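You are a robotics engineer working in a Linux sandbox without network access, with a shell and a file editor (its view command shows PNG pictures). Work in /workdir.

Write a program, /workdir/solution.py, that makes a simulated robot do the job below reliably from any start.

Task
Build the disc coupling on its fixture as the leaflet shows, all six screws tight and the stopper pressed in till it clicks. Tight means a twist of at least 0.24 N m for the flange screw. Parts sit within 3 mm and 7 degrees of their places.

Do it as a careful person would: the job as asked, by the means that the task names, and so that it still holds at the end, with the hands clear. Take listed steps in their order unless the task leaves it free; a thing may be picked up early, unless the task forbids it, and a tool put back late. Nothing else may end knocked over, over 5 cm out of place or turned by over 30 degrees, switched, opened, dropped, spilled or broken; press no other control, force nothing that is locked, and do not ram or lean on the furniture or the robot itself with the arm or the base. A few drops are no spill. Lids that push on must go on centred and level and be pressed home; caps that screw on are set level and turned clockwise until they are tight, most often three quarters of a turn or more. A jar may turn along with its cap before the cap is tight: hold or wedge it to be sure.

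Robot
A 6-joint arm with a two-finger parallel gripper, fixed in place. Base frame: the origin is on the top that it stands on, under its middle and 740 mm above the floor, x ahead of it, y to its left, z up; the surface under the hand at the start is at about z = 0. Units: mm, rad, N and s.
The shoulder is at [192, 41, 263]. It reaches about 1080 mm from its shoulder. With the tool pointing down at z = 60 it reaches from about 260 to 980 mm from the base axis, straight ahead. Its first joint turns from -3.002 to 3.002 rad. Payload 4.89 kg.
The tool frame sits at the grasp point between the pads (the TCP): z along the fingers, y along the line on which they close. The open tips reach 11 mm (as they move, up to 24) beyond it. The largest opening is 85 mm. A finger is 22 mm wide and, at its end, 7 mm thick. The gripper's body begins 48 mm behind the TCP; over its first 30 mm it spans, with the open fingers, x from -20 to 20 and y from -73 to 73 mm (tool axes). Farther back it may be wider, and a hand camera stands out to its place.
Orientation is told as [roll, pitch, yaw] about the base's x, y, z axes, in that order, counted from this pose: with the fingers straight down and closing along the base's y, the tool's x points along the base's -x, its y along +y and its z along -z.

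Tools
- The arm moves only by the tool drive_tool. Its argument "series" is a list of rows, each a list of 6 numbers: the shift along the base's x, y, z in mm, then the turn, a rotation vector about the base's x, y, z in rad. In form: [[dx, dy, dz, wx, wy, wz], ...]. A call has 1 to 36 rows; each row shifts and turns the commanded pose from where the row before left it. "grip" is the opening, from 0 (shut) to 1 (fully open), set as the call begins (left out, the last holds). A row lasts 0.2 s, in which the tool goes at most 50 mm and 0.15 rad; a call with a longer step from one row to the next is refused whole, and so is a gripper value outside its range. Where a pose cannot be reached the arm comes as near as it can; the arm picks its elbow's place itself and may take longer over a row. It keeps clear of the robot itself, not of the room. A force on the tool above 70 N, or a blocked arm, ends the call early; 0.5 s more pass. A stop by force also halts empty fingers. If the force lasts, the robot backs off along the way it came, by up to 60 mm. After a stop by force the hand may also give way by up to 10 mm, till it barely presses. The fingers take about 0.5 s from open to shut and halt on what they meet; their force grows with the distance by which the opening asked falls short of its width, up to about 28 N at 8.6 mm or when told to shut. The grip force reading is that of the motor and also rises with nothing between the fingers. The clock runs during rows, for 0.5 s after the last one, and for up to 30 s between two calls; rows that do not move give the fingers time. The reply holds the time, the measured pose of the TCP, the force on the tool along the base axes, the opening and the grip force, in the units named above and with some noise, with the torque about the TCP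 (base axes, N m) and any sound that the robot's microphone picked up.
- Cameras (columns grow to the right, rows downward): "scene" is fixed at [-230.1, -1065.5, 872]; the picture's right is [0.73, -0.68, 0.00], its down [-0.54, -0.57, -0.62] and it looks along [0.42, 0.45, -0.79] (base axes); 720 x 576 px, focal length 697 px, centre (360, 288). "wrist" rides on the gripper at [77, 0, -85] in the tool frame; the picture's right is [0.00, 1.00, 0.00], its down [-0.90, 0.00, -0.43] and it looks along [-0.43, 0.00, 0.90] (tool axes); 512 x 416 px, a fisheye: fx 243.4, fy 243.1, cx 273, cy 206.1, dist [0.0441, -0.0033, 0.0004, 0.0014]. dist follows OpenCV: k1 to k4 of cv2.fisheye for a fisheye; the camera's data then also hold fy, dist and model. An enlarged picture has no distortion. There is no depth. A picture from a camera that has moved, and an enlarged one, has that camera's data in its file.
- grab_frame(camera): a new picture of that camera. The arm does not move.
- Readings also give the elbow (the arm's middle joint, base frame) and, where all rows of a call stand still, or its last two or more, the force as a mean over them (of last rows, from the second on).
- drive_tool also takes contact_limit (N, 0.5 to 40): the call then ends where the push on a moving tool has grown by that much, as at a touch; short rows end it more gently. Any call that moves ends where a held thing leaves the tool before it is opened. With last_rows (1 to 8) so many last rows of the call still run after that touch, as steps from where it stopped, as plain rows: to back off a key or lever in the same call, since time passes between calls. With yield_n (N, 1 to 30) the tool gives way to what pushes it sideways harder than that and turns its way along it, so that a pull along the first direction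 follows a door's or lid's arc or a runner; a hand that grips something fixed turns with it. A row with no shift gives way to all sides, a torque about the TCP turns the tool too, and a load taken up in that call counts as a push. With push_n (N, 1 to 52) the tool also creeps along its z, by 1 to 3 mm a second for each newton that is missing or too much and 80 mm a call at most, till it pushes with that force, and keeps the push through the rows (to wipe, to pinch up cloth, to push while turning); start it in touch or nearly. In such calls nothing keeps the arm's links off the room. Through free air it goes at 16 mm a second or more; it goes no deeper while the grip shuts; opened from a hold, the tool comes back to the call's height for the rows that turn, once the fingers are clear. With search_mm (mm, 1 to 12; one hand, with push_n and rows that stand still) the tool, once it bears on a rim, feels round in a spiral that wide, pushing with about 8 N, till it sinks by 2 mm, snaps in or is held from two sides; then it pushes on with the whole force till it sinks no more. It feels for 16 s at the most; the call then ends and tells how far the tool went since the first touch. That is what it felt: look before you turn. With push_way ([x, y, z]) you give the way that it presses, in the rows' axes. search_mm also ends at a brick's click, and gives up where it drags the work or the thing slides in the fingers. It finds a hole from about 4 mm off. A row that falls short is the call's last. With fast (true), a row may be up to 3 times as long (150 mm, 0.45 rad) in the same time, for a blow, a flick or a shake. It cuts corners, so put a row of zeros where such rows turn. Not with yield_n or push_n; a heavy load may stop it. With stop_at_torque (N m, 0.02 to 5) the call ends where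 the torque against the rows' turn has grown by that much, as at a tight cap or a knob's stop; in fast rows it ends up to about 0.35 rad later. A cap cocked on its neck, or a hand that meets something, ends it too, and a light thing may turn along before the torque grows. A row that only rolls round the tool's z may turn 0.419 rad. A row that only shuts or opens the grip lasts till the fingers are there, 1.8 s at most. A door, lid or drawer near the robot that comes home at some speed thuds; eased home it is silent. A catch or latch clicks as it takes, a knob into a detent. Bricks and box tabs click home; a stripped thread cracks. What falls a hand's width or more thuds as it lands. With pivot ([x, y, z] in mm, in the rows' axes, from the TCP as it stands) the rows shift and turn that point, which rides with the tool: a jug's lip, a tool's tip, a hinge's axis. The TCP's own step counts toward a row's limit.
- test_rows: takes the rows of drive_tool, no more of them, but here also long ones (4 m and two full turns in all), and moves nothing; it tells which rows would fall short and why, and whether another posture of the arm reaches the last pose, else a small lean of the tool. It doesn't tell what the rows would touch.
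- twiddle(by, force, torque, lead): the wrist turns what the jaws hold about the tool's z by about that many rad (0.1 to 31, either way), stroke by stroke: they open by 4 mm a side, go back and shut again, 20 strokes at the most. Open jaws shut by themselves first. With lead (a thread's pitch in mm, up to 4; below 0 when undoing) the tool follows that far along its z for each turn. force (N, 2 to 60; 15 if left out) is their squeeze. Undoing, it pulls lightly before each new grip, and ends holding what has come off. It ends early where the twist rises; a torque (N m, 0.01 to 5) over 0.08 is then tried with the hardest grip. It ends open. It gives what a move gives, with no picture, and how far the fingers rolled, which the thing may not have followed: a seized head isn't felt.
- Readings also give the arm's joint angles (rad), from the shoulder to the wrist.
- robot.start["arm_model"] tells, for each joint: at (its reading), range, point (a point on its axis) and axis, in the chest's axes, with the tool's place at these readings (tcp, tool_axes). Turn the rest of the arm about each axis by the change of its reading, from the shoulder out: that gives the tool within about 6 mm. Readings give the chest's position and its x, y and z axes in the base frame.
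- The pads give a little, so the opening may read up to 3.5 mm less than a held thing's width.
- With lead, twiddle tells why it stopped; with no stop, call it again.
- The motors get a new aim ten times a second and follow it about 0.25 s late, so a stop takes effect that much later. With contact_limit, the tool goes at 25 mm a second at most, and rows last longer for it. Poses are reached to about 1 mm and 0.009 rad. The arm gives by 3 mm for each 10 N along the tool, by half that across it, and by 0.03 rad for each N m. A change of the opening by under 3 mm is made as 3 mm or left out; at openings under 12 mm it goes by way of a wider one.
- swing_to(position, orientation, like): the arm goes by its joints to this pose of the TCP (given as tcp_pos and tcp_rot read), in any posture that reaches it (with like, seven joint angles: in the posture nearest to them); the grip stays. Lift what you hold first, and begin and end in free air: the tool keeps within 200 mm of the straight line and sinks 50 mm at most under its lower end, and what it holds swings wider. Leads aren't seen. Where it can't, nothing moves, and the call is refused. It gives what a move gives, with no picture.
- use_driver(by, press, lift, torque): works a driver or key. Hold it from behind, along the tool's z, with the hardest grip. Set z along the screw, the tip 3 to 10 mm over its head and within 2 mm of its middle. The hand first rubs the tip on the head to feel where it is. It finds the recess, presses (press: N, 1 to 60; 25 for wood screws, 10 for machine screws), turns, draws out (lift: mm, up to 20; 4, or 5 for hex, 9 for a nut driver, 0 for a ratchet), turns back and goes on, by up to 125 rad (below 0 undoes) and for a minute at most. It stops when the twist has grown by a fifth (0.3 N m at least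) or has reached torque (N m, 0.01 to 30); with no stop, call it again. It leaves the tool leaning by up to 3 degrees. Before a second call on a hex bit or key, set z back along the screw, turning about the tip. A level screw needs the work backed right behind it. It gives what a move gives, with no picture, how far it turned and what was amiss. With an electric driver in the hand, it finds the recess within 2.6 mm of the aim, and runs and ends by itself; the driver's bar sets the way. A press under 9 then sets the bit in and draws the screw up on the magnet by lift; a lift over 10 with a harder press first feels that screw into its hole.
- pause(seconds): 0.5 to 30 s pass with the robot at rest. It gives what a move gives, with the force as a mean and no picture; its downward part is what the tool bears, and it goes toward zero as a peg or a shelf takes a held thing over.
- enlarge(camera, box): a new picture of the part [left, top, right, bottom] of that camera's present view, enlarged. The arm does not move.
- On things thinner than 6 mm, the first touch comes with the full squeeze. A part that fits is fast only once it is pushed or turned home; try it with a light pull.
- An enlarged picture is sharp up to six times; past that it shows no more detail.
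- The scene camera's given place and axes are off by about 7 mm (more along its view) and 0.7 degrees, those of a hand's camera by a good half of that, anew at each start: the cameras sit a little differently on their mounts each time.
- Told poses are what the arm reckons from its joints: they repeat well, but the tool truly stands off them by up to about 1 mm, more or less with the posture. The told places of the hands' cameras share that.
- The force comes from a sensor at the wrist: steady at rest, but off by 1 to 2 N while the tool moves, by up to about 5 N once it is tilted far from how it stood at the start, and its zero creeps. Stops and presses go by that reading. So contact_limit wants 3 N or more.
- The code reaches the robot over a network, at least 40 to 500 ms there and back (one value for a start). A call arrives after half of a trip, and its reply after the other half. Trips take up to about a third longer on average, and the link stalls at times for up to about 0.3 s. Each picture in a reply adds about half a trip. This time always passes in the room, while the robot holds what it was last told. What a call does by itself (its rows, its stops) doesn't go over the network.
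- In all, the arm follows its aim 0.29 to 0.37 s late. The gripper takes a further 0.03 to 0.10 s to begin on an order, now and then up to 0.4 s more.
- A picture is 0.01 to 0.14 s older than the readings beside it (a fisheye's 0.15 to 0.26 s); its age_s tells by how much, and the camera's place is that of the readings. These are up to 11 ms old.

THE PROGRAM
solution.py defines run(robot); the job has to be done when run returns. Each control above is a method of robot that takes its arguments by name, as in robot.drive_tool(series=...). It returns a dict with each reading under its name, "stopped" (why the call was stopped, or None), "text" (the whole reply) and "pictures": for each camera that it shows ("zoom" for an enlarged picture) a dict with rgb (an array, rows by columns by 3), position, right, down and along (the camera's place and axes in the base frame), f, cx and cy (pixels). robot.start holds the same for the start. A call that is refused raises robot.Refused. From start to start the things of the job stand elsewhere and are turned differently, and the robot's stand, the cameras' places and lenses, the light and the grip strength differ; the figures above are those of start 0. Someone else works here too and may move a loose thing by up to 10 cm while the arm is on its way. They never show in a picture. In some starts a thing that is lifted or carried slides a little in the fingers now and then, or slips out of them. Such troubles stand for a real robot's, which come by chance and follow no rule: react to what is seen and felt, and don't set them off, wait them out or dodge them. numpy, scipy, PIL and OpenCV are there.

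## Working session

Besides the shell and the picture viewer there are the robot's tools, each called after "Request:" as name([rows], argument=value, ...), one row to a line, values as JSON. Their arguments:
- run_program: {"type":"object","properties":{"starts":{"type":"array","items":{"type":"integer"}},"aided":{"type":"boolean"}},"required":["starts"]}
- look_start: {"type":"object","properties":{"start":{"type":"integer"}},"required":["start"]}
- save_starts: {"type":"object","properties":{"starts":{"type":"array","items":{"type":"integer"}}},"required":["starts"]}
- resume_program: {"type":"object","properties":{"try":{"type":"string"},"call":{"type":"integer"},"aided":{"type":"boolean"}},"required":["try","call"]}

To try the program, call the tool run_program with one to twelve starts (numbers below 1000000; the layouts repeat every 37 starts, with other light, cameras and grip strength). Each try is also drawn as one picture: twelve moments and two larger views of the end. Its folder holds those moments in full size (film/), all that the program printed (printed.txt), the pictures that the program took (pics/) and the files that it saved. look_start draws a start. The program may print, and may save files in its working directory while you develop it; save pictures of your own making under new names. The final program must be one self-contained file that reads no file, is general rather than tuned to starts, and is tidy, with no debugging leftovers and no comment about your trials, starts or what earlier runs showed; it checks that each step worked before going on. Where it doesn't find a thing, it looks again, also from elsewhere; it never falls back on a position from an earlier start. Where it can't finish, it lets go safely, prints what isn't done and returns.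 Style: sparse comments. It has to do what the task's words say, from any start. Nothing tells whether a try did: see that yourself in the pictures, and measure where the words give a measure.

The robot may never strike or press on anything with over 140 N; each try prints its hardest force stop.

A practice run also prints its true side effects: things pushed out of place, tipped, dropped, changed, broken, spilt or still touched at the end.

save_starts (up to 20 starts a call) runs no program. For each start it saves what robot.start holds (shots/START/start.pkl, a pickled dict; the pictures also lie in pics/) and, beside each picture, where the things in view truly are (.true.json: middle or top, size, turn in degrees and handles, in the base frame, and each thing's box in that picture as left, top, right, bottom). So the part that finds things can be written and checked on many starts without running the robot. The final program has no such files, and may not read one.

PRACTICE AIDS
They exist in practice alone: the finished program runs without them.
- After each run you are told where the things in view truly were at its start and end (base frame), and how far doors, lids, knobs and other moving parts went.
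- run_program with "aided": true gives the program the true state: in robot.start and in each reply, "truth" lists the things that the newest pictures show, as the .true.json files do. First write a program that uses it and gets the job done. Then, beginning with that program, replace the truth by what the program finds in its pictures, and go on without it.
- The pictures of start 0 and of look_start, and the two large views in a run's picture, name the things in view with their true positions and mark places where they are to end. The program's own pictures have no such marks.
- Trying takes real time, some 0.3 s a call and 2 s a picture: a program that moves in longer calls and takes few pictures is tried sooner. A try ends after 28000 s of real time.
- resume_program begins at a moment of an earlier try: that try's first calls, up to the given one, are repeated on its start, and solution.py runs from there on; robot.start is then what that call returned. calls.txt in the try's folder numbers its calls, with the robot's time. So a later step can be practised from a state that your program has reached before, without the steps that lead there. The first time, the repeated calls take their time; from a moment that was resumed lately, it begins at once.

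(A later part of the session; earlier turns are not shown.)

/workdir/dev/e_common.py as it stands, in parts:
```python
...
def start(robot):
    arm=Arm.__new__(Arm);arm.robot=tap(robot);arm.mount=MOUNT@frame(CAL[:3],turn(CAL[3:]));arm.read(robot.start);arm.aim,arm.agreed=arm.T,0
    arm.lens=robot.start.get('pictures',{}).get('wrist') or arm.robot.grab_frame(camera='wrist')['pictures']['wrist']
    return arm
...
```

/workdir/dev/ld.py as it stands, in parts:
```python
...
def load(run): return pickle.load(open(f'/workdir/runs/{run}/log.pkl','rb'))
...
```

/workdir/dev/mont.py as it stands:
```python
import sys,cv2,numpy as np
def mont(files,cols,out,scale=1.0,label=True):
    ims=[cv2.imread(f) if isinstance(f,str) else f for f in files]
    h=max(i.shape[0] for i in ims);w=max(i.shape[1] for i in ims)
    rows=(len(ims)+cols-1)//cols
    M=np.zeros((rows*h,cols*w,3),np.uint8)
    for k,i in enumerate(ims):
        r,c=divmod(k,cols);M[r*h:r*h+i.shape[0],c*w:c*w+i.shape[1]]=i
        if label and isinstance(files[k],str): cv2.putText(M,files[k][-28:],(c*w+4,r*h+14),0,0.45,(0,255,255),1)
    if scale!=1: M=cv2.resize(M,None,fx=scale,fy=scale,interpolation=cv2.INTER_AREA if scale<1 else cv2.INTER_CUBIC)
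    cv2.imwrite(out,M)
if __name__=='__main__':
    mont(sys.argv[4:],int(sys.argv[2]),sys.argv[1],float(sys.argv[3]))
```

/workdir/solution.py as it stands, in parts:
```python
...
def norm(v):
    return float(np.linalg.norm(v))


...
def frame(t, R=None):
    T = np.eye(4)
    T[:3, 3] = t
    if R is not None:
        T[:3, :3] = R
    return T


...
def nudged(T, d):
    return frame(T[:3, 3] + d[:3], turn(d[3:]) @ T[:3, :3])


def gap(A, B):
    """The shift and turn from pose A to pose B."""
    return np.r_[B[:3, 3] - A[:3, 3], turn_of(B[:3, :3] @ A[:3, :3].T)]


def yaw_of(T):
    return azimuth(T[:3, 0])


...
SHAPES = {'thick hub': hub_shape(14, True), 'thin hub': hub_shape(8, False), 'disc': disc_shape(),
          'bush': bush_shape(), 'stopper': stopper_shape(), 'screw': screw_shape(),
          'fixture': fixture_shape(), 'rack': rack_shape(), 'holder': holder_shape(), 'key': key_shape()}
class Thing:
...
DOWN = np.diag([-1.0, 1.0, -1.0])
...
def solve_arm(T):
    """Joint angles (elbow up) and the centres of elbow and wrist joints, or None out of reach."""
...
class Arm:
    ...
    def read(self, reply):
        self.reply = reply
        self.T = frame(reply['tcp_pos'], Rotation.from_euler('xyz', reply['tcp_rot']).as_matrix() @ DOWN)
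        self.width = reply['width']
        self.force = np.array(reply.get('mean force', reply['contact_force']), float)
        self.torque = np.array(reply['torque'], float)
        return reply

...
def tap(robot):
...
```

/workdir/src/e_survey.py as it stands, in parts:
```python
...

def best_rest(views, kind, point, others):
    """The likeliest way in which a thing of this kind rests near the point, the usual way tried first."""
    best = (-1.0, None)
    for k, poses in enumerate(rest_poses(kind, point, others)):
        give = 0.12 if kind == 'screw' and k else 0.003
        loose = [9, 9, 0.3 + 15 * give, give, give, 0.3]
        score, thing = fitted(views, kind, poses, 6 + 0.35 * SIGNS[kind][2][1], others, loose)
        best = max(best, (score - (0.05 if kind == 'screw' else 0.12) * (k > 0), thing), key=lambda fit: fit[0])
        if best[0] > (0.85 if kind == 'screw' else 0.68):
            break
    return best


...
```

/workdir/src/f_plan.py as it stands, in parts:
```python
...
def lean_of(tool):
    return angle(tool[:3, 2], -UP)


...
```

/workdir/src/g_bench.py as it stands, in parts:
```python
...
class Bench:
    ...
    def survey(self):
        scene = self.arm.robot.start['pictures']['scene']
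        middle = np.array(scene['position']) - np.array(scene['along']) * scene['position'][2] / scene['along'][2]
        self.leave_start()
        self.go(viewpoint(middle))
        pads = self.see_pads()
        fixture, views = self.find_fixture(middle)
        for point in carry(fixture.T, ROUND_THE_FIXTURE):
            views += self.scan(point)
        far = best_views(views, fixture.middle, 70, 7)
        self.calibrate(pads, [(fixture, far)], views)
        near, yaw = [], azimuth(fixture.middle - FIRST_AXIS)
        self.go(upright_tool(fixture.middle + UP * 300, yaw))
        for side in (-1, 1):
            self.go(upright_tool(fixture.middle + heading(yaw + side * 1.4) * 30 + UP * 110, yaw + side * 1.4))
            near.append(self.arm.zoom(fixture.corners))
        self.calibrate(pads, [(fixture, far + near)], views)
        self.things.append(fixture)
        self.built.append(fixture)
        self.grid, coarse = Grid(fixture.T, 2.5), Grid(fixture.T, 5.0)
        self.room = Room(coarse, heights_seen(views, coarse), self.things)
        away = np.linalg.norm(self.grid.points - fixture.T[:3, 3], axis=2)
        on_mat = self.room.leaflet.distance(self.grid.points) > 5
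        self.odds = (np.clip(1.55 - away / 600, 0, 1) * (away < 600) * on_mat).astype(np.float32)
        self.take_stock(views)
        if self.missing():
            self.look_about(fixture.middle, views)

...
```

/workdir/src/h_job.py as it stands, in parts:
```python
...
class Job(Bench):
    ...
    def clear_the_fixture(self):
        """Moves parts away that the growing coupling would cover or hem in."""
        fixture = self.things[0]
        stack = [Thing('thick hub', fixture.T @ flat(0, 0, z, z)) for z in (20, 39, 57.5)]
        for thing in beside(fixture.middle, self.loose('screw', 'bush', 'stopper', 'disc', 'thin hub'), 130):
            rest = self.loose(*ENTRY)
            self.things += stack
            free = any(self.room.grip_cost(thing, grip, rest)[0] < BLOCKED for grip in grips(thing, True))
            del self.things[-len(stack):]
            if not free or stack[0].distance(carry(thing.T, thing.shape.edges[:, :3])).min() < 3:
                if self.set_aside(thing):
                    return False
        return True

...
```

```bash
cd /workdir; cat dev/lib.py dev/sub.py dev/mk.sh dev/flt.sh dev/dbg.py; cat dev/mock.py
```

```text
import sys,glob;sys.path.insert(0,'/workdir/dev')
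from ld import *
exec(''.join(open(f).read() for f in sorted(glob.glob('/workdir/src/*.py'))))
np.set_printoptions(precision=3,suppress=True,linewidth=170)
CAL=np.array([-1.0805,-0.1731,5.0831,0.0046,0,-0.0053]);M0=MOUNT@frame(CAL[:3],turn(CAL[3:]))
def overlay(v,shapes,T,blockers=(),gain=1.0,scale=1,im=None,col=(0,0,255)):
    if im is None:
        im=np.clip(255*(v.rgb[...,::-1]/255.)**(1/gain),0,255).astype(np.uint8)
        im=cv2.resize(im,None,fx=scale,fy=scale,interpolation=cv2.INTER_CUBIC)
    P,uv,n,w=traced(v,shapes,T,blockers)
    for u,k in zip(uv,w): cv2.circle(im,tuple(np.round(((u+.5)*scale-.5)*16).astype(int)),16,col if k>0.5 else (255,255,0),-1,cv2.LINE_AA,4)
    return im
def pp(T): return '%s yaw%.1f z%s'%(np.round(T[:3,3],2),np.degrees(yaw_of(T)),np.round(T[:3,2],3))
def tool(r): return frame(r['tcp_pos'],Rotation.from_euler('xyz',r['tcp_rot']).as_matrix()@DOWN)
import json,time
def truth(s): return json.load(open(f'/workdir/shots/{s%37}/pics/000_scene.true.json'))['things']
def hitpoint(s):
    p=pickle.load(open(f'/workdir/shots/{s}/start.pkl','rb'))['pictures']['scene'];return p['position']-np.array(p['along'])*p['position'][2]/p['along'][2]
NAMES={'thick lobed hub':'thick hub','thin lobed hub':'thin hub','flex disc':'disc','spacer bush':'bush','flange screw':'screw','bore stopper':'stopper'}
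def why(room,tool,widths,skip,rise=46):
    f=solve_arm(tool)
    if f is None or not allowed(f[0]) or not reachable(shifted(tool,UP*rise)) or abs(f[0][5])>2.85: return 'reach'
    o={}
    for w in widths:
        P,r=room.robot_cloud(tool,w,f[1]);d={'table':P[:,2]-r,'unknown':room.unknown(P)-r-6}
        for i,t in enumerate(room.things+[room.leaflet]):
            if t not in skip: d['%s%d'%(t.kind,i)]=t.distance(P)-r
        for k,v in d.items():
            if v.min()<0: o[k]='%.1f@%s'%(v.min(),carry(inv(tool),P[v.argmin()]).round())
    return o
def sub(f,a,b):
    f='/workdir/src/'+f;s=open(f).read();assert s.count(a)==1,(f,a,s.count(a));open(f,'w').write(s.replace(a,b))
export OMP_NUM_THREADS=1; n=$(( ($#+1)/2 )); python3 mock.py "${@:1:$n}" > /tmp/a.txt 2>&1 & python3 mock.py "${@:$((n+1))}" > /tmp/b.txt 2>&1; wait; cat /tmp/a.txt /tmp/b.txt > /tmp/m.txt
grep -vE "take (bush|thick|thin|disc|stopper).* lean(0|10|19|29) .*lean(0|10|19|20|29)$|take screw r[0-9]+ tilt78 .* z(59|6[0-5]|7[78]|8[0-3]) |take key" /tmp/m.txt | cut -c1-220


import pickle, time
LOG = []
def tap(robot):
    class Tap:
        def __init__(s): s.start=robot.start; s.Refused=robot.Refused; s.last={k:v for k,v in robot.start.items() if k!='pictures'}; s.n=0; s.tag=''
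        def __getattr__(s,name):
            def call(**k):
                t=time.time();r=getattr(robot,name)(**k);s.n+=1;s.dt=time.time()-t
                if 'tcp_pos' in r: s.last={a:v for a,v in r.items() if a!='pictures'}
                for c,p in r.get('pictures',{}).items(): LOG.append((s.tag,dict(s.last,call=s.n,truth=r.get('truth')),p))
                return r
            return call
    return Tap()
def show(arm,tag=''):
    r=arm.reply;extra=[l for l in r['text'].split('\n') if not l.startswith(('time','tcp_','contact_force','torque','width','gripper_f','joint','elbow','chest'))]
    print('#%d'%arm.robot.n,tag,'t',r['time'],r['tcp_pos'],r['tcp_rot'],'F',r['contact_force'],'T',r['torque'],'w',r['width'],r['gripper_force'],r['stopped'] or '','dt%.1f'%arm.robot.dt,' | '.join(extra))
def dump(): pickle.dump(LOG,open('log.pkl','wb'))
def pp(T): return '%s yaw%.1f z%s'%(np.round(T[:3,3],2),np.degrees(yaw_of(T)),np.round(T[:3,2],3))
from lib import *
import lib,traceback
class Mock:
    Refused=KeyError
    def __init__(s,st):
        s.start=st;s.T=tool(st);s.w=85.1;s.t=0;s.job=None;s.pend=0
    def reply(s,stopped=None):
        f=solve_arm(s.T);q=f[0] if f else np.zeros(6)
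        return dict(tcp_pos=s.T[:3,3],tcp_rot=Rotation.from_matrix(s.T[:3,:3]@DOWN).as_euler('xyz'),width=s.w,contact_force=[0,0,0],torque=[0,0,0],text='click',stopped=stopped,**{'joint angles':list(q)})
    def drive_tool(s,series,grip=None,**k):
        for r in series:
            r=np.array(r);pure=norm(r[:3])==0 and abs(abs(unit(r[3:])@s.T[:3,2])-1)<1e-3
            assert norm(r[:3])<=50 and norm(r[3:])<=(0.419 if pure else 0.15),r
            s.T=nudged(s.T,r)
            if not reachable(s.T): print('   UNREACH',pp(s.T),sys._getframe(2).f_code.co_name,sys._getframe(3).f_code.co_name)
        s.t+=0.2*len(series)+0.8
        if grip is not None: s.w=grip*85.1 if grip else s.pend
        return s.reply()
class MJ(Job):
    def survey(s):
        s.things+=s.given;s.built.append(s.things[0]);s.room=Room(Grid(s.things[0].T,5.),s.H,s.things);s.leave_start()
    def look(s,t): pass
    def look_about(s,p,views=()):
        for t in s.loose(*KIT):
            if norm(t.middle-p)<1:
                print('   ',t.kind,pp(inv(s.things[0].T)@t.T),'r',norm((t.middle-FIRST_AXIS)[:2]),'spots',len(s.room.free_spots(t,3)))
                for c,g in sorted([(s.room.grip_cost(t,g)[0],g) for g in grips(t,True) if why(s.room,g.tool,(),())!='reach'],key=lambda x:x[0])[:7]: print('     %.0f lean %.0f w%.0f'%(c,np.degrees(lean_of(g.tool)),g.width),why(s.room,g.tool,(g.width,g.opening),(t,)))
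        raise Trouble('look_about')
    def refit(s,t,l,T=None): return (t.T if T is None else T),0.9
    def check_hold(s): return True
    def take(s,t,g):
        s.arm.robot.pend=g.width-.6;print('  take %s r%.0f tilt%.0f lean%.0f w%.0f c%.0f'%(t.kind,norm((t.middle-FIRST_AXIS)[:2]),np.degrees(tilt_of(t.T)),np.degrees(lean_of(g.tool)),g.width,s.room.grip_cost(t,g)[0]),end='');Job.take(s,t,g)
    def let_go(s,*a):
        print(' -> z%.0f lean%.0f'%((s.arm.T@s.hold)[2,3],np.degrees(lean_of(s.arm.T))));Job.let_go(s,*a)
    def tighten(s,screw,base,seat):
        s.fetch_key();s.sight_screw(screw,base,seat);screw.T[2,3]-=4.2;s.tight.append(screw);return True
    def press(s,*a): s.arm.robot.pend=0;return Job.press(s,*a)
for a in sys.argv[1:]:
    st,seed=(list(map(int,a.split(':')))+[0])[:2];t0=time.time()
    m,kn,H=pickle.load(open('/workdir/runs/018_start%d/found2.pkl'%st,'rb'))
    R=Mock(pickle.load(open('/workdir/shots/%d/start.pkl'%st,'rb')));j=MJ(R);j.given=[Thing(*k) for k in kn];j.H=H
    if seed:
        rng=np.random.default_rng(seed);g=Grid(j.given[0].T,5.)
        for t in j.given: H[g.footprint(t,25)]=0
        for t in j.given[4:]:
            if t.middle[2]>20 or 1.4<tilt_of(t.T): continue
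            for _ in range(50):
                T=frame(t.middle+heading(rng.uniform(0,7))*rng.uniform(0,100))@flat(0,0,0,rng.uniform(0,7))@frame(-t.middle)@t.T;n=Thing(t.kind,T);P=carry(T,t.shape.edges[:,:3])
                if all(o.distance(P).min()>8 and o.distance(n.middle[None])[0]>5 and norm(o.middle-n.middle)>40 for o in j.given if o is not t) and carry(inv(j.given[0].T),P)[:,0].min()>-195 and carry(inv(j.given[0].T),P)[:,1].min()>-310 and norm((n.middle-FIRST_AXIS)[:2])<1060: t.T=T;break
    print('START',a)
    try: j.build();j.stand_clear();print('DONE',a,'robot %.0f s cpu %.0f'%(R.t,time.time()-t0))
    except Trouble as e: print('TROUBLE',a,e)
    except Exception: traceback.print_exc(file=sys.stdout)
```

```bash
cd /workdir; ls runs/018_start4 runs/018_start4/pics | head -30; head -12 runs/018_start4/calls.txt | cut -c1-200; cat dev/ld.py; cat runs/018_start4/pics/005_zoom.json; python3 - <<'E'
import pickle
L=pickle.load(open('/workdir/runs/018_start4/log.pkl','rb'))
print(L[3][1])
E
```

```text
runs/018_start4:
calls.txt
film
film.png
log.pkl
pics
printed.txt
solution.py

runs/018_start4/pics:
000_scene.json
000_scene.png
000_wrist.json
000_wrist.png
003_wrist.json
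003_wrist.png
004_zoom.json
004_zoom.png
005_zoom.json
005_zoom.png
006_zoom.json
006_zoom.png
007_zoom.json
007_zoom.png
008_zoom.json
008_zoom.png
009_zoom.json
009_zoom.png
012_zoom.json
012_zoom.png
1 1.2 s drive_tool
2 2.2 s drive_tool
3 2.4 s grab_frame
4 2.8 s enlarge
5 3.1 s enlarge
6 3.4 s enlarge
7 3.7 s enlarge
8 4.0 s enlarge
9 4.3 s enlarge
10 6.7 s drive_tool
11 6.9 s enlarge
12 9.1 s drive_tool
import pickle,cv2,numpy as np,sys
sys.path.insert(0,'/workdir/dev')
from mont import mont
def load(run): return pickle.load(open(f'/workdir/runs/{run}/log.pkl','rb'))
def bgr(p,gain=1): return np.clip(p['rgb'][:,:,::-1].astype(float)*gain,0,255).astype(np.uint8)
{"position": [-426.2, -686.2, 525.0], "right": [0.0312, 0.9995, -0.0001], "down": [0.9021, -0.0281, 0.4306], "along": [0.4304, -0.0135, -0.9026], "f": 558.3, "cx": 255.8, "cy": 628.4, "age_s": 0.204}{'stopped': None, 'text': "time: 2.2\ntcp_pos: [-349.1, -689.2, 440.3]\ntcp_rot: [0.0, -0.002, -0.031]\ncontact_force: [-0.6, 0.0, -0.1]\ntorque: [-0.01, -0.07, 0.0]\nwidth: 85.2\ngripper_force: 0.0\njoint angles: [-2.274, 0.88, 0.0, 0.302, 1.182, 1.571, -2.243]\nelbow: [-147.0, -254.0, 534.1]\nout of reach, approached as far as the arm can: row 1 (row 1: the arm would meet the robot's body; short by 32.0 mm and 0.087 rad)\njoints allow a turn about the tool's z of: [5.236, -0.698]\nchest position: [-0.3, -0.2, 263.0]\nchest axes: [[1.0, 0.0, 0.0], [0.0, 1.0, 0.0], [0.0, 0.0, 1.0]]", 'time': 2.2, 'tcp_pos': [-349.1, -689.2, 440.3], 'tcp_rot': [0.0, -0.002, -0.031], 'contact_force': [-0.6, 0.0, -0.1], 'torque': [-0.01, -0.07, 0.0], 'width': 85.2, 'gripper_force': 0.0, 'joint angles': [-2.274, 0.88, 0.0, 0.302, 1.182, 1.571, -2.243], 'elbow': [-147.0, -254.0, 534.1], 'out of reach, approached as far as the arm can':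 "row 1 (row 1: the arm would meet the robot's body; short by 32.0 mm and 0.087 rad)", "joints allow a turn about the tool's z of": [5.236, -0.698], 'chest position': [-0.3, -0.2, 263.0], 'chest axes': [[1.0, 0.0, 0.0], [0.0, 1.0, 0.0], [0.0, 0.0, 1.0]], 'truth': [{'name': 'thick lobed hub', 'centre': [174.0, -445.0, 16.0], 'size': [92.0, 91.0, 32.0], 'yaw': -86.0, 'tilt': 0, 'foot_top_z': [0.0, 32.0]}, {'name': 'flex disc', 'centre': [299.0, -545.0, 6.0], 'size': [83.0, 92.0, 12.0], 'yaw': -157.0, 'tilt': 0, 'foot_top_z': [0.0, 12.0]}, {'name': 'thin lobed hub', 'centre': [379.0, -396.0, 16.0], 'size': [92.0, 91.0, 32.0], 'yaw': 100.0, 'tilt': 0, 'foot_top_z': [0.0, 32.0]}, {'name': 'spacer bush', 'centre': [43.0, -905.0, 8.0], 'size': [19.0, 19.0, 16.0], 'yaw': -114.0, 'tilt': 0, 'foot_top_z': [0.0, 16.0]}, {'name': 'spacer bush', 'centre': [78.0, -717.0, 8.0], 'size': [19.0, 19.0, 16.0], 'yaw': 139.0, 'tilt': 0, 'foot_top_z': [0.0, 16.0]}, {'name': 'spacer bush', 'centre': [102.0, -595.0, 8.0], 'size': [19.0, 19.0, 16.0], 'yaw': -40.0, 'tilt': 0, 'foot_top_z': [0.0, 16.0]}, {'name': 'spacer bush', 'centre': [8.0, -700.0, 8.0], 'size': [19.0, 19.0, 16.0], 'yaw': -41.0, 'tilt': 0, 'foot_top_z': [0.0, 16.0]}, {'name': 'spacer bush', 'centre': [93.0, -865.0, 8.0], 'size': [19.0, 19.0, 16.0], 'yaw': -180.0, 'tilt': 0, 'foot_top_z': [0.0, 16.0]}, {'name': 'spacer bush', 'centre': [155.0, -738.0, 8.0], 'size': [19.0, 19.0, 16.0], 'yaw': 173.0, 'tilt': 0, 'foot_top_z': [0.0, 16.0]}, {'name': 'flange screw', 'centre': [36.0, -624.0, 7.0], 'size': [18.0, 18.0, 35.0], 'yaw': -51.0, 'tilt': 78, 'foot_top_z': [-7.0, 21.0]}, {'name': 'flange screw', 'centre': [307.0, -650.0, 7.0], 'size': [18.0, 18.0, 35.0], 'yaw': -51.0, 'tilt': 78, 'foot_top_z': [-7.0, 21.0]}, {'name': 'flange screw',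 'centre': [164.0, -553.0, 7.0], 'size': [18.0, 18.0, 35.0], 'yaw': 38.0, 'tilt': 78, 'foot_top_z': [-7.0, 21.0]}, {'name': 'flange screw', 'centre': [286.0, -426.0, 7.0], 'size': [18.0, 18.0, 35.0], 'yaw': -36.0, 'tilt': 78, 'foot_top_z': [-7.0, 21.0]}, {'name': 'flange screw', 'centre': [180.0, -795.0, 7.0], 'size': [18.0, 18.0, 35.0], 'yaw': -75.0, 'tilt': 78, 'foot_top_z': [-9.0, 23.0]}, {'name': 'flange screw', 'centre': [285.0, -703.0, 7.0], 'size': [18.0, 18.0, 35.0], 'yaw': -5.0, 'tilt': 78, 'foot_top_z': [-7.0, 21.0]}, {'name': 'bore stopper', 'centre': [203.0, -861.0, 9.0], 'size': [26.0, 26.0, 18.0], 'yaw': -116.0, 'tilt': 0, 'foot_top_z': [0.0, 18.0]}], 'call': 6}
```

```bash
cd /workdir; cat > dev/tap.py <<'E'


# ================================================================ development logging
import pickle, time, sys, traceback
np.set_printoptions(precision=2, suppress=True, linewidth=200)
LOGF = open('log.txt', 'w'); REC = []; JOB = []; TAP = []
def L(*a): print(*a, file=LOGF, flush=True)
def pp(T): return '%s y%.1f z%s' % (np.round(T[:3, 3], 1), np.degrees(yaw_of(T)), np.round(T[:3, 2], 3).tolist())
def who(skip=2):
    f, names = sys._getframe(skip), []
    while f is not None and f.f_code.co_name != 'build':
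        n = f.f_code.co_name
        if n not in ('run', 'follow', 'persist', 'step', '<lambda>', '<listcomp>', 'wrapped', 'zoom', 'enlarge', 'call'): names.append(n)
        f = f.f_back
    return '>'.join(names[:4][::-1])
class Tap:
    def __init__(s, robot): s.r = robot; s.start = robot.start; s.Refused = robot.Refused; s.n = 0; s.truth = None; s.t = 0; s.cpu = time.process_time(); s.t0 = time.time()
    def __getattr__(s, name):
        def call(**k):
            cpu = time.process_time() - s.cpu; t = time.time(); s.n += 1
            try: r = getattr(s.r, name)(**k)
            except s.Refused as e:
                L('#%d REFUSED' % s.n, who(), name, k, e); s.n -= 1; raise
            s.cpu = time.process_time(); s.t = r.get('time', s.t)
            if r.get('truth') and r.get('pictures'): s.truth = r['truth']
            opts = ' '.join('%s=%s' % (a, len(v) if a == 'series' else np.round(v, 2)) for a, v in k.items())
            if 'tcp_pos' in r:
                extra = [l for l in r['text'].split('\n') if not l.startswith(('time', 'tcp_', 'contact_force', 'torque', 'width', 'gripper_f', 'joint', 'elbow', 'chest', 'mean force'))]
                L('#%d t%.0f %s [%s] %s j6 %.2f F%s T%s w%.1f g%.0f cpu%.1f dt%.1f %s' % (s.n, s.t, who(), opts, r['tcp_pos'], r['joint angles'][-1], r.get('mean force', r['contact_force']), r['torque'], r['width'], r['gripper_force'], cpu, time.time() - t, ' | '.join(extra)))
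                REC.append(dict(what='move', n=s.n, args=k, reply={a: v for a, v in r.items() if a not in ('pictures', 'text', 'truth')}))
            else:
                L('#%d %s pic cpu%.1f' % (s.n, who(), cpu))
                REC.append(dict(what='pic', n=s.n, who=who(), width=JOB[0].arm.width if JOB else 85.1, mount=JOB[0].arm.mount if JOB else None, truth=r.get('truth')))
            return r
        return call
TRUE_NAMES = {'thick hub': 'thick lobed hub', 'thin hub': 'thin lobed hub', 'disc': 'flex disc', 'bush': 'spacer bush', 'screw': 'flange screw', 'stopper': 'bore stopper'}
def versus(thing):
    c = [t for t in TAP[0].truth or [] if t['name'] == TRUE_NAMES.get(thing.kind)]
    if not c: return ''
    t = min(c, key=lambda t: norm(thing.middle - t['centre']))
    return 'err%s tilt%s' % (np.round(thing.middle - t['centre'], 1), t['tilt'])
def kept(things): return [(t.kind, t.T.copy()) for t in things if t.kind in SHAPES]
def state():
    j = JOB[0]
    return dict(things=kept(j.things), built=[j.things.index(t) for t in j.built if t in j.things], mount=j.arm.mount, held=j.things.index(j.held) if j.held in j.things else None,
                hold=j.hold, grip=j.grip and tuple(j.grip), aim=j.arm.aim, key_yaw=j.key_yaw, n=TAP[0].n)
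def dump(): pickle.dump(REC, open('rec.pkl', 'wb'))
_refine, _fitted, _heights = refine, fitted, heights_seen
def refine(views, shapes, T, loose, blockers=(), *a, **k):
    r = _refine(views, shapes, T, loose, blockers, *a, **k); name = sys._getframe(1).f_code.co_name
    if name != 'fitted':
        L('    refine(%s) %s score %.2f moved %s %s %s' % (name, shapes[0].kind, r[1], np.round(gap(T, r[0])[:3], 2), np.round(gap(T, r[0])[3:], 3).tolist(), versus(Thing(shapes[0].kind, r[0]))))
        REC.append(dict(what='fit', who=name, n=TAP[0].n, kind=shapes[0].kind, T0=T, T=r[0], score=r[1], others=kept(blockers), loose=loose))
    return r
def fitted(views, kind, poses, reach, others, loose, *a, **k):
    r = _fitted(views, kind, poses, reach, others, loose, *a, **k); name = sys._getframe(1).f_code.co_name
    if name in ('look', 'take_stock') or TAP[0].n and name not in ('best_rest', 'find'):
        T = poses[len(poses) // 2]
        L('    fitted(%s) %s score %.2f moved %s %s %s' % (name, kind, r[0], np.round(gap(T, r[1].T)[:3], 2), np.round(gap(T, r[1].T)[3:], 3).tolist(), versus(r[1])))
        REC.append(dict(what='fit', who=name, n=TAP[0].n, kind=kind, T0=T, T=r[1].T, score=r[0], others=kept(others), loose=loose))
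    return r
_find = find
def find(kind, *a, **k):
    r = _find(kind, *a, **k)
    for score, t in r: L('    found %s %.2f %s %s' % (kind, score, pp(t.T), versus(t)))
    return r
def heights_seen(*a):
    H = _heights(*a); REC.append(dict(what='heights', H=H.astype(np.int16))); return H
def describe(v):
    if isinstance(v, Thing): return '<%s %s>' % (v.kind, pp(v.T))
    if isinstance(v, Grip): return '<grip lean%.0f w%.0f/%.0f c%.0f>' % (np.degrees(lean_of(v.tool)), v.width, v.opening, v.cost)
    if isinstance(v, np.ndarray): return pp(v) if v.shape == (4, 4) else str(v)
    if isinstance(v, (list, tuple)): return '[%d]' % len(v)
    return '%.2f' % v if isinstance(v, float) else '' if callable(v) else str(v)
def trace(name):
    f = getattr(Job, name)
    def wrapped(self, *a, **k):
        L('  > %s %s' % (name, ' '.join(describe(v) for v in a)))
        if name in ('persist', 'fetch', 'tighten', 'set_aside', 'look_about'): REC.append(dict(state(), what='state', who=name)); dump()
        try: r = f(self, *a, **k)
        except (Mishap, Trouble) as e:
            L('  < %s !! %s' % (name, e)); raise
        L('  < %s %s%s' % (name, describe(r), ' hold ' + pp(self.hold) if name in ('take', 'check_hold') else ''))
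        return r
    setattr(Job, name, wrapped)
for _n in ('persist fetch take insert lower confirm set_down set_aside look_about check_hold tighten engage wrench draw_key press stand_key fetch_key park_key stands_upright shove drive').split():
    if hasattr(Job, _n): trace(_n)
_init = Job.__init__
def _job_init(self, robot): _init(self, robot); JOB.append(self)
Job.__init__ = _job_init
_run = run
def run(robot):
    TAP.append(Tap(robot))
    try: _run(TAP[0])
    except Exception: L(traceback.format_exc()); print(traceback.format_exc()[-700:])
    finally:
        if JOB: REC.append(dict(state(), what='state', who='end'))
        dump(); print('calls %d, robot %.0f s, real %.0f s' % (TAP[0].n, TAP[0].t, time.time() - TAP[0].t0))
E
cat > dev/build.sh <<'E'
cd /workdir; cat src/*.py > solution.py; [ "$1" = final ] || cat dev/tap.py "$@" >> solution.py; python3 -m py_compile solution.py && wc -l solution.py
E
bash dev/build.sh
```

```text
2094 solution.py
```

Request:
run_program(starts=[0,23,29], aided=true)

```text
start 0: the program ran to its end; ended at 9 s after 4 calls; force stops 0; side effects: none; picture: runs/019_start0/film.png
truly, at the start (base frame, mm): thick lobed hub middle [115.0, -493.0, 16.0], turned -115.0 degrees; flex disc middle [394.0, -613.0, 6.0], turned -89.0 degrees; thin lobed hub middle [322.0, -387.0, 16.0], turned 75.0 degrees; spacer bush middle [248.0, -815.0, 8.0], turned -18.0 degrees; spacer bush middle [128.0, -809.0, 8.0], turned -124.0 degrees; spacer bush middle [245.0, -536.0, 8.0], turned -100.0 degrees; spacer bush middle [272.0, -750.0, 8.0], turned -147.0 degrees; spacer bush middle [427.0, -951.0, 8.0], turned -162.0 degrees; spacer bush middle [159.0, -764.0, 8.0], turned 65.0 degrees; flange screw middle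 [432.0, -712.0, 7.0], turned 110.0 degrees; flange screw middle [211.0, -816.0, 7.0], turned -21.0 degrees; flange screw middle [314.0, -615.0, 11.0], turned -62.0 degrees; flange screw middle [153.0, -682.0, 7.0], turned 123.0 degrees; flange screw middle [287.0, -951.0, 7.0], turned -26.0 degrees; flange screw middle [212.0, -745.0, 7.0], turned -116.0 degrees; bore stopper middle [89.0, -865.0, 9.0], turned -16.0 degrees
truly, at the end (base frame, mm): thick lobed hub middle [115.0, -493.0, 16.0], turned -115.0 degrees; flex disc middle [394.0, -613.0, 6.0], turned -89.0 degrees; thin lobed hub middle [322.0, -387.0, 16.0], turned 75.0 degrees; spacer bush middle [248.0, -815.0, 8.0], turned -18.0 degrees; spacer bush middle [128.0, -809.0, 8.0], turned -124.0 degrees; spacer bush middle [245.0, -536.0, 8.0], turned -100.0 degrees; spacer bush middle [272.0, -750.0, 8.0], turned -147.0 degrees; spacer bush middle [427.0, -951.0, 8.0], turned -162.0 degrees; spacer bush middle [159.0, -764.0, 8.0], turned 65.0 degrees; flange screw middle [432.0, -712.0, 7.0], turned 110.0 degrees; flange screw middle [211.0, -816.0, 7.0], turned -21.0 degrees; flange screw middle [314.0, -615.0, 11.0], turned -62.0 degrees; flange screw middle [153.0, -682.0, 7.0], turned 123.0 degrees; flange screw middle [287.0, -951.0, 7.0], turned -26.0 degrees; flange screw middle [212.0, -745.0, 7.0], turned -116.0 degrees; bore stopper middle [89.0, -865.0, 9.0], turned -16.0 degrees
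    return _wrapfunc(a, 'round', decimals=decimals, out=out)
    return _wrapit(obj, method, *args, **kwds)
    result = getattr(arr, method)(*args, **kwds)
numpy._core._exceptions._UFuncNoLoopError: ufunc 'multiply' did not contain a loop with signature matching types (dtype('<U5'), dtype('float64')) -> None

calls 4, robot 8 s, real 9 s

start 23: the program ran to its end; ended at 7 s after 4 calls; force stops 0; side effects: none; picture: runs/019_start23/film.png
truly, at the start (base frame, mm): thick lobed hub middle [91.0, -385.0, 16.0], turned -147.0 degrees; flex disc middle [354.0, -553.0, 7.0], turned 91.0 degrees; thin lobed hub middle [401.0, -306.0, 16.0], turned 32.0 degrees; spacer bush middle [186.0, -794.0, 8.0], turned -101.0 degrees; spacer bush middle [119.0, -539.0, 8.0], turned -87.0 degrees; spacer bush middle [114.0, -668.0, 8.0], turned -60.0 degrees; spacer bush middle [262.0, -428.0, 8.0], turned -95.0 degrees; spacer bush middle [195.0, -617.0, 8.0], turned -17.0 degrees; spacer bush middle [138.0, -499.0, 8.0], turned 81.0 degrees; flange screw middle [244.0, -659.0, 7.0], turned 166.0 degrees; flange screw middle [436.0, -617.0, 7.0], turned 16.0 degrees; flange screw middle [388.0, -822.0, 7.0], turned 135.0 degrees; flange screw middle [218.0, -469.0, 7.0], turned 99.0 degrees; flange screw middle [233.0, -928.0, 7.0], turned -82.0 degrees; flange screw middle [173.0, -552.0, 7.0], turned 111.0 degrees; bore stopper middle [49.0, -639.0, 9.0], turned -56.0 degrees
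truly, at the end (base frame, mm): thick lobed hub middle [91.0, -385.0, 16.0], turned -147.0 degrees; flex disc middle [354.0, -553.0, 7.0], turned 91.0 degrees; thin lobed hub middle [401.0, -306.0, 16.0], turned 32.0 degrees; spacer bush middle [186.0, -794.0, 8.0], turned -101.0 degrees; spacer bush middle [119.0, -539.0, 8.0], turned -87.0 degrees; spacer bush middle [114.0, -668.0, 8.0], turned -60.0 degrees; spacer bush middle [262.0, -428.0, 8.0], turned -95.0 degrees; spacer bush middle [195.0, -617.0, 8.0], turned -17.0 degrees; spacer bush middle [138.0, -499.0, 8.0], turned 81.0 degrees; flange screw middle [244.0, -659.0, 7.0], turned 166.0 degrees; flange screw middle [436.0, -617.0, 7.0], turned 16.0 degrees; flange screw middle [388.0, -822.0, 7.0], turned 135.0 degrees; flange screw middle [218.0, -469.0, 7.0], turned 99.0 degrees; flange screw middle [233.0, -928.0, 7.0], turned -82.0 degrees; flange screw middle [173.0, -552.0, 7.0], turned 111.0 degrees; bore stopper middle [49.0, -639.0, 9.0], turned -56.0 degrees
    return _wrapfunc(a, 'round', decimals=decimals, out=out)
    return _wrapit(obj, method, *args, **kwds)
    result = getattr(arr, method)(*args, **kwds)
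numpy._core._exceptions._UFuncNoLoopError: ufunc 'multiply' did not contain a loop with signature matching types (dtype('<U5'), dtype('float64')) -> None

calls 4, robot 7 s, real 10 s

start 29: the program ran to its end; ended at 8 s after 4 calls; force stops 0; side effects: none; picture: runs/019_start29/film.png
truly, at the start (base frame, mm): thick lobed hub middle [352.0, 464.0, 16.0], turned 30.0 degrees; flex disc middle [150.0, 683.0, 6.0], turned -7.0 degrees; thin lobed hub middle [77.0, 398.0, 16.0], turned 170.0 degrees; spacer bush middle [126.0, 573.0, 8.0], turned -90.0 degrees; spacer bush middle [437.0, 621.0, 8.0], turned 64.0 degrees; spacer bush middle [440.0, 741.0, 8.0], turned -146.0 degrees; spacer bush middle [250.0, 871.0, 8.0], turned 110.0 degrees; spacer bush middle [354.0, 696.0, 8.0], turned -55.0 degrees; spacer bush middle [507.0, 678.0, 8.0], turned -93.0 degrees; flange screw middle [149.0, 540.0, 7.0], turned 86.0 degrees; flange screw middle [49.0, 643.0, 7.0], turned 31.0 degrees; flange screw middle [205.0, 838.0, 7.0], turned 119.0 degrees; flange screw middle [262.0, 555.0, 12.0], turned 1.0 degrees; flange screw middle [468.0, 782.0, 7.0], turned 119.0 degrees; flange screw middle [478.0, 571.0, 7.0], turned -127.0 degrees; bore stopper middle [498.0, 858.0, 9.0], turned -3.0 degrees
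truly, at the end (base frame, mm): thick lobed hub middle [352.0, 464.0, 16.0], turned 30.0 degrees; flex disc middle [150.0, 683.0, 6.0], turned -7.0 degrees; thin lobed hub middle [77.0, 398.0, 16.0], turned 170.0 degrees; spacer bush middle [126.0, 573.0, 8.0], turned -90.0 degrees; spacer bush middle [437.0, 621.0, 8.0], turned 64.0 degrees; spacer bush middle [440.0, 741.0, 8.0], turned -146.0 degrees; spacer bush middle [250.0, 871.0, 8.0], turned 110.0 degrees; spacer bush middle [354.0, 696.0, 8.0], turned -55.0 degrees; spacer bush middle [507.0, 678.0, 8.0], turned -93.0 degrees; flange screw middle [149.0, 540.0, 7.0], turned 86.0 degrees; flange screw middle [49.0, 643.0, 7.0], turned 31.0 degrees; flange screw middle [205.0, 838.0, 7.0], turned 119.0 degrees; flange screw middle [262.0, 555.0, 12.0], turned 1.0 degrees; flange screw middle [468.0, 782.0, 7.0], turned 119.0 degrees; flange screw middle [478.0, 571.0, 7.0], turned -127.0 degrees; bore stopper middle [498.0, 858.0, 9.0], turned -3.0 degrees
    return _wrapfunc(a, 'round', decimals=decimals, out=out)
    return _wrapit(obj, method, *args, **kwds)
    result = getattr(arr, method)(*args, **kwds)
numpy._core._exceptions._UFuncNoLoopError: ufunc 'multiply' did not contain a loop with signature matching types (dtype('<U5'), dtype('float64')) -> None

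calls 4, robot 7 s, real 8 s
```

```bash
cd /workdir; python3 - <<'E'
s=open('dev/tap.py').read()
s=s.replace("len(v) if a == 'series' else np.round(v, 2))","len(v) if a == 'series' else '%.2f' % v if isinstance(v, float) else v)")
open('dev/tap.py','w').write(s)
E
bash dev/build.sh; mkdir -p /tmp/t && cd /tmp/t && cat > /tmp/t/f.py <<'E'
import pickle,numpy as np,sys
exec(open('/workdir/solution.py').read())
st=pickle.load(open('/workdir/shots/23/start.pkl','rb'))
LG=pickle.load(open('/workdir/runs/018_start23/log.pkl','rb'))
print([(t,r['call']) for t,r,p in LG])
class F:
    Refused=KeyError
    def __init__(s):
        s.start=st;s.T=frame(st['tcp_pos'],Rotation.from_euler('xyz',st['tcp_rot']).as_matrix()@DOWN);s.w=85.1;s.k=0
    def drive_tool(s,series,grip=None,**k):
        for r in series: s.T=nudged(s.T,np.array(r))
        if grip is not None: s.w=grip*85.1
        q=solve_arm(s.T)[0]
        return dict(time=1.,gripper_force=0,tcp_pos=s.T[:3,3],tcp_rot=Rotation.from_matrix(s.T[:3,:3]@DOWN).as_euler('xyz'),width=s.w,contact_force=[0,0,0],torque=[0,0,0],text='',stopped=None,**{'joint angles':list(q)})
    def enlarge(s,camera,box):
        z=[e for e in LG if e[0].startswith('pad')]*3+[e for e in LG if e[0].startswith(('over','tile')) and 'dist' not in e[2]]
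        s.k+=1;e=z[(s.k+5 if s.k>3 else s.k-1)%len(z)];return dict(pictures={'zoom':e[2]},truth=e[1]['truth'])
run(F())
E
timeout 280 python3 f.py; head -c 2500 log.txt; echo; grep -E "found|>" log.txt | grep -v "^#" | head -40
```

```text
2094 solution.py
[('over 0', 3), ('tile 0', 4), ('tile 0', 5), ('tile 0', 6), ('tile 0', 7), ('tile 0', 8), ('tile 0', 9), ('pad', 11), ('pad', 13), ('pad', 15), ('over 1', 17), ('tile 1', 18), ('tile 1', 19), ('tile 1', 20), ('tile 1', 21), ('tile 1', 22), ('tile 1', 23), ('over 2', 25), ('tile 2', 26), ('tile 2', 27), ('tile 2', 28), ('tile 2', 29), ('tile 2', 30), ('tile 2', 31), ('over 3', 33), ('tile 3', 34), ('tile 3', 35), ('tile 3', 36), ('tile 3', 37), ('tile 3', 38), ('tile 3', 39), ('over 4', 41), ('tile 4', 42), ('tile 4', 43), ('tile 4', 44), ('tile 4', 45), ('tile 4', 46), ('tile 4', 47), ('over 5', 49), ('tile 5', 50), ('tile 5', 51), ('tile 5', 52), ('tile 5', 53), ('tile 5', 54), ('tile 5', 55), ('over 6', 57), ('tile 6', 58), ('tile 6', 59), ('tile 6', 60), ('tile 6', 61), ('tile 6', 62), ('tile 6', 63), ('scene', 64)]
fitting a thick hub: the thick hub is not where it was
fitting a thick hub: the hand cannot get at the thick hub
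fitting a thick hub: the hand cannot get at the thick hub
fitting a thick hub: the hand cannot get at the thick hub
fitting a thick hub: there is no room for the fingers at the thick hub
fitting a thick hub: the thick hub is not where it was
fitting a thick hub: the thick hub is not where it was
fitting a thick hub: the thick hub is not where it was
fitting a thick hub: the thick hub is not where it was
fitting a thick hub: the thick hub is not in sight
fitting a thick hub: the thick hub is not in sight
fitting a thick hub: the thick hub is not in sight
Not done: fitting a thick hub failed
Not done: 1 x thick hub not fitted
Not done: 6 x bush not fitted
Not done: 1 x disc not fitted
Not done: 1 x thin hub not fitted
Not done: 1 x stopper not fitted
Not done: 6 x screw not fitted
Not done: 6 screws not tight
calls 320, robot 1 s, real 69 s
  > persist  looking over the table 2
#1 t1 survey>leave_start [series=2] [ 314.7 -500.3  355. ] j6 -1.34 F[0, 0, 0] T[0, 0, 0] w85.1 g0 cpu0.0 dt0.0 
#2 t1 survey>go [series=12] [ 250.9 -729.   355.2] j6 -0.18 F[0, 0, 0] T[0, 0, 0] w85.1 g0 cpu0.0 dt0.0 
#3 t1 survey>see_pads>grip [series=5 grip=0.25] [ 250.9 -729.   355.2] j6 -0.18 F[0, 0, 0] T[0, 0, 0] w21.0 g0 cpu0.0 dt0.0 
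#4 survey>see_pads pic cpu0.0
#5 t1 survey>see_pads>grip [series=5 grip=0.59] [ 250.9 -729.   355.2] j6 -0.18 F[0, 0, 0] T[0, 0, 0] w50.0 g0 cpu0.0 dt0.0 
#6 survey>see_pads pic cpu0.0
#7 t1 survey>see_pads>grip [series=5 grip=1.00] [ 250.9 -729.   355.2] j6 -0.18 F[0, 0, 0] T[0, 0, 0] w85.1 g0 cpu0.0 dt0.0 
#8 survey>see_pads pic cpu0.0
#9 t1 survey>find_fixture>scan>go [series=3 grip=1.00] [ 250.9 -729.   355.2] j6 -0.18 F[0, 0, 0] T[0, 0, 0] w85.1 g0 cpu0.3 dt0.0 
#10 survey>find_fixture>scan pic cpu0.0
#11 survey>find_fixture>scan pic cpu0.0
#12 survey>find_fixture>scan pic cpu0.0
#13 survey>find_fixture>scan pic cpu0.0
#14 survey>find_fixture>scan pic cpu0.0
#15 survey>find_fixture>scan pic cpu0.0
    found fixture 0.89 [ 261.3 -554.4   -0.2] y-179.7 z[0.0, 0.001, 1.0] 
#16 t1 survey>scan>go [series=9 grip=1.00] [ 116.6 -473.5  355.2] j6 -0.28 F[0, 0, 0] T[0, 0, 0] w85.1 g0 cpu0.9 dt0.0 
#17 survey>scan pic cpu0.0
#18 survey>scan pic cpu0.0
#19 survey>scan pic cpu0.0
#20 survey>scan pic cpu0.0
#21 survey>scan pic cpu0.0
#22 survey>scan pic cpu0.0
#23 t1 survey>scan>go [series=9 grip=1.00] [  93.4 -752.1  355.2] j6 -0.18 F[0, 0, 0] T[0, 0, 0] w85.1 g0 cpu0.0 dt0.0 
#24 survey>scan pic cpu0.0
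#25 survey>scan pic cpu0.0
#26 survey>scan pic cpu0.0
#27 survey>scan pic cpu0.0
#28 survey>scan pic cpu0.0
#29 survey>scan pic cpu0.0
#30 t1 survey>scan>go [series=7 grip=1.00] [ 257.7 -832.6  366.4] j6 -0.16 F[0, 0, 0] T[0, 0, 0] w85.1 g0 cpu0.0 dt0.0 
#31 survey>scan pic cpu0.0
#32 survey>scan pic cpu0.0
#33 survey>scan pic cpu0.0
#34 survey>scan pic cpu0.0
#35 survey>scan pic cpu0.0
#36 survey>scan pic cpu0.0
#37 t1 survey>scan>go [series=6 grip=1.00] [ 403.4 -748.2  355.2] j6 -0.16 F[0, 0, 0] T[0, 0, 0] w85.1 g0 cpu0.0 dt0.0 
#38 survey>scan pic cpu0.0
#39 survey>scan pic cpu0.0
#40 survey>scan pic cpu0.0
#41 survey>scan pic cpu0.0
#42 survey>scan pic cpu0.0
#43 survey>scan pic cpu0.0
#44 t1 survey>scan>go [series=9 grip=1.00] [ 407.  -465.3  355.2] j6 -0.23 F[0, 0, 0] T[0, 0, 0] w85.1 g0 cpu0.0 dt0.0 
#45 survey>scan pic cpu0.0
#46 survey>scan pic cpu0.0
#47 survey>scan pic cpu0.0
#48 
  > persist  looking over the table 2
    found fixture 0.89 [ 261.3 -554.4   -0.2] y-179.7 z[0.0, 0.001, 1.0] 
    found rack 0.93 [ 361.9 -705.5   -0. ] y-180.0 z[0.0, 0.0, 1.0] 
    found key 0.72 [ 319.8 -854.2    5.2] y67.7 z[0.0, 0.0, 1.0] 
    found holder 0.81 [ 319.7 -853.7    0. ] y67.5 z[0.0, 0.0, 1.0] 
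    found thick hub 0.88 [  89.9 -385.5    0.5] y122.5 z[-0.0, 0.0, 1.0] err[-1.1 -0.5  0.5] tilt0
    found thin hub 0.92 [ 401.  -306.5   -0. ] y61.9 z[-0.0, 0.001, 1.0] err[-0.  -0.5 -0. ] tilt0
    found disc 0.83 [ 353.3 -553.2    0.2] y121.3 z[0.002, 0.001, 1.0] err[-0.7 -0.2 -0.8] tilt1
    found stopper 0.93 [  48.9 -639.7    0.2] y-0.0 z[0.0, 0.0, 1.0] err[-0.1 -0.7  0.2] tilt0
    found screw 0.89 [ 227.4 -466.4    8.7] y16.5 z[0.938, 0.277, 0.209] err[ 0.4 -0.1 -0.3] tilt78
    found screw 0.88 [ 252.5 -654.8    8.7] y29.5 z[0.851, 0.481, 0.209] err[ 0.3 -0.5 -0.4] tilt78
    found screw 0.88 [ 435.7 -627.2    8.4] y-91.5 z[-0.026, -0.977, 0.209] err[-0.1 -0.7 -0.6] tilt78
    found screw 0.88 [ 395.  -829.4    8.5] y-44.6 z[0.696, -0.686, 0.209] err[ 0.3 -0.8 -0.5] tilt78
    found screw 0.87 [ 169.6 -561.8    8.6] y-112.3 z[-0.372, -0.904, 0.209] err[ 0.2 -1.1 -0.4] tilt78
    found screw 0.81 [ 223.1 -927.4    8.6] y171.1 z[-0.966, 0.151, 0.209] err[-0.6 -0.8 -0.4] tilt78
    found bush 0.86 [ 119.3 -540.     0.1] y0.0 z[0.0, 0.0, 1.0] err[ 0.3 -1.   0.1] tilt0
    found bush 0.84 [ 194.4 -617.5    0. ] y0.0 z[0.0, -0.0, 1.0] err[-0.6 -0.5  0. ] tilt0
    found bush 0.84 [ 114.2 -668.2    0. ] y-0.0 z[0.0, -0.0, 1.0] err[ 0.2 -0.2  0. ] tilt0
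    found bush 0.83 [ 186.3 -794.9    0. ] y-0.0 z[0.0, -0.0, 1.0] err[ 0.3 -0.9  0. ] tilt0
    found bush 0.81 [ 138.1 -499.4    0.2] y0.0 z[0.0, -0.0, 1.0] err[ 0.1 -0.4  0.2] tilt0
    found bush 0.75 [ 262.2 -428.4    0. ] y0.0 z[-0.0, 0.0, 1.0] err[ 0.2 -0.4  0. ] tilt0
  > persist  finding the key
  > persist  clearing the fixture
  > persist  fitting a thick hub 12
  > fetch thick hub [3]
  > take <thick hub [  89.9 -385.5    0.5] y122.5 z[-0.0, 0.0, 1.0]> <grip lean10 w36/60 c1>
  > look_about [  89.87 -385.46   16.47]
    found thick hub 0.44 [ 622.3 -788.3    0. ] y92.1 z[-0.0, 0.0, 1.0] err[ 531.3 -403.3    0. ] tilt0
  > fetch thick hub [3]
  > set_aside <thick hub [ 622.3 -788.3    0. ] y92.1 z[-0.0, 0.0, 1.0]> [3]
  > look_about [ 622.27 -788.29   16.01]
  > fetch thick hub [3]
  > set_aside <thick hub [ 622.3 -788.3    0. ] y92.1 z[-0.0, 0.0, 1.0]> [3]
  > look_about [ 622.27 -788.29   16.01]
  > fetch thick hub [3]
  > set_aside <thick hub [ 622.3 -788.3    0. ] y92.1 z[-0.0, 0.0, 1.0]> [3]
  > look_about [ 622.27 -788.29   16.01]
    found thick hub 0.40 [ 255.  -597.6    0. ] y13.4 z[-0.0, -0.0, 1.0] err[ 164.  -212.6    0. ] tilt0
  > fetch thick hub [3]
  > take <thick hub [ 255.  -597.6    0. ] y13.4 z[-0.0, -0.0, 1.0]> <grip lean0 w36/60 c0>
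```

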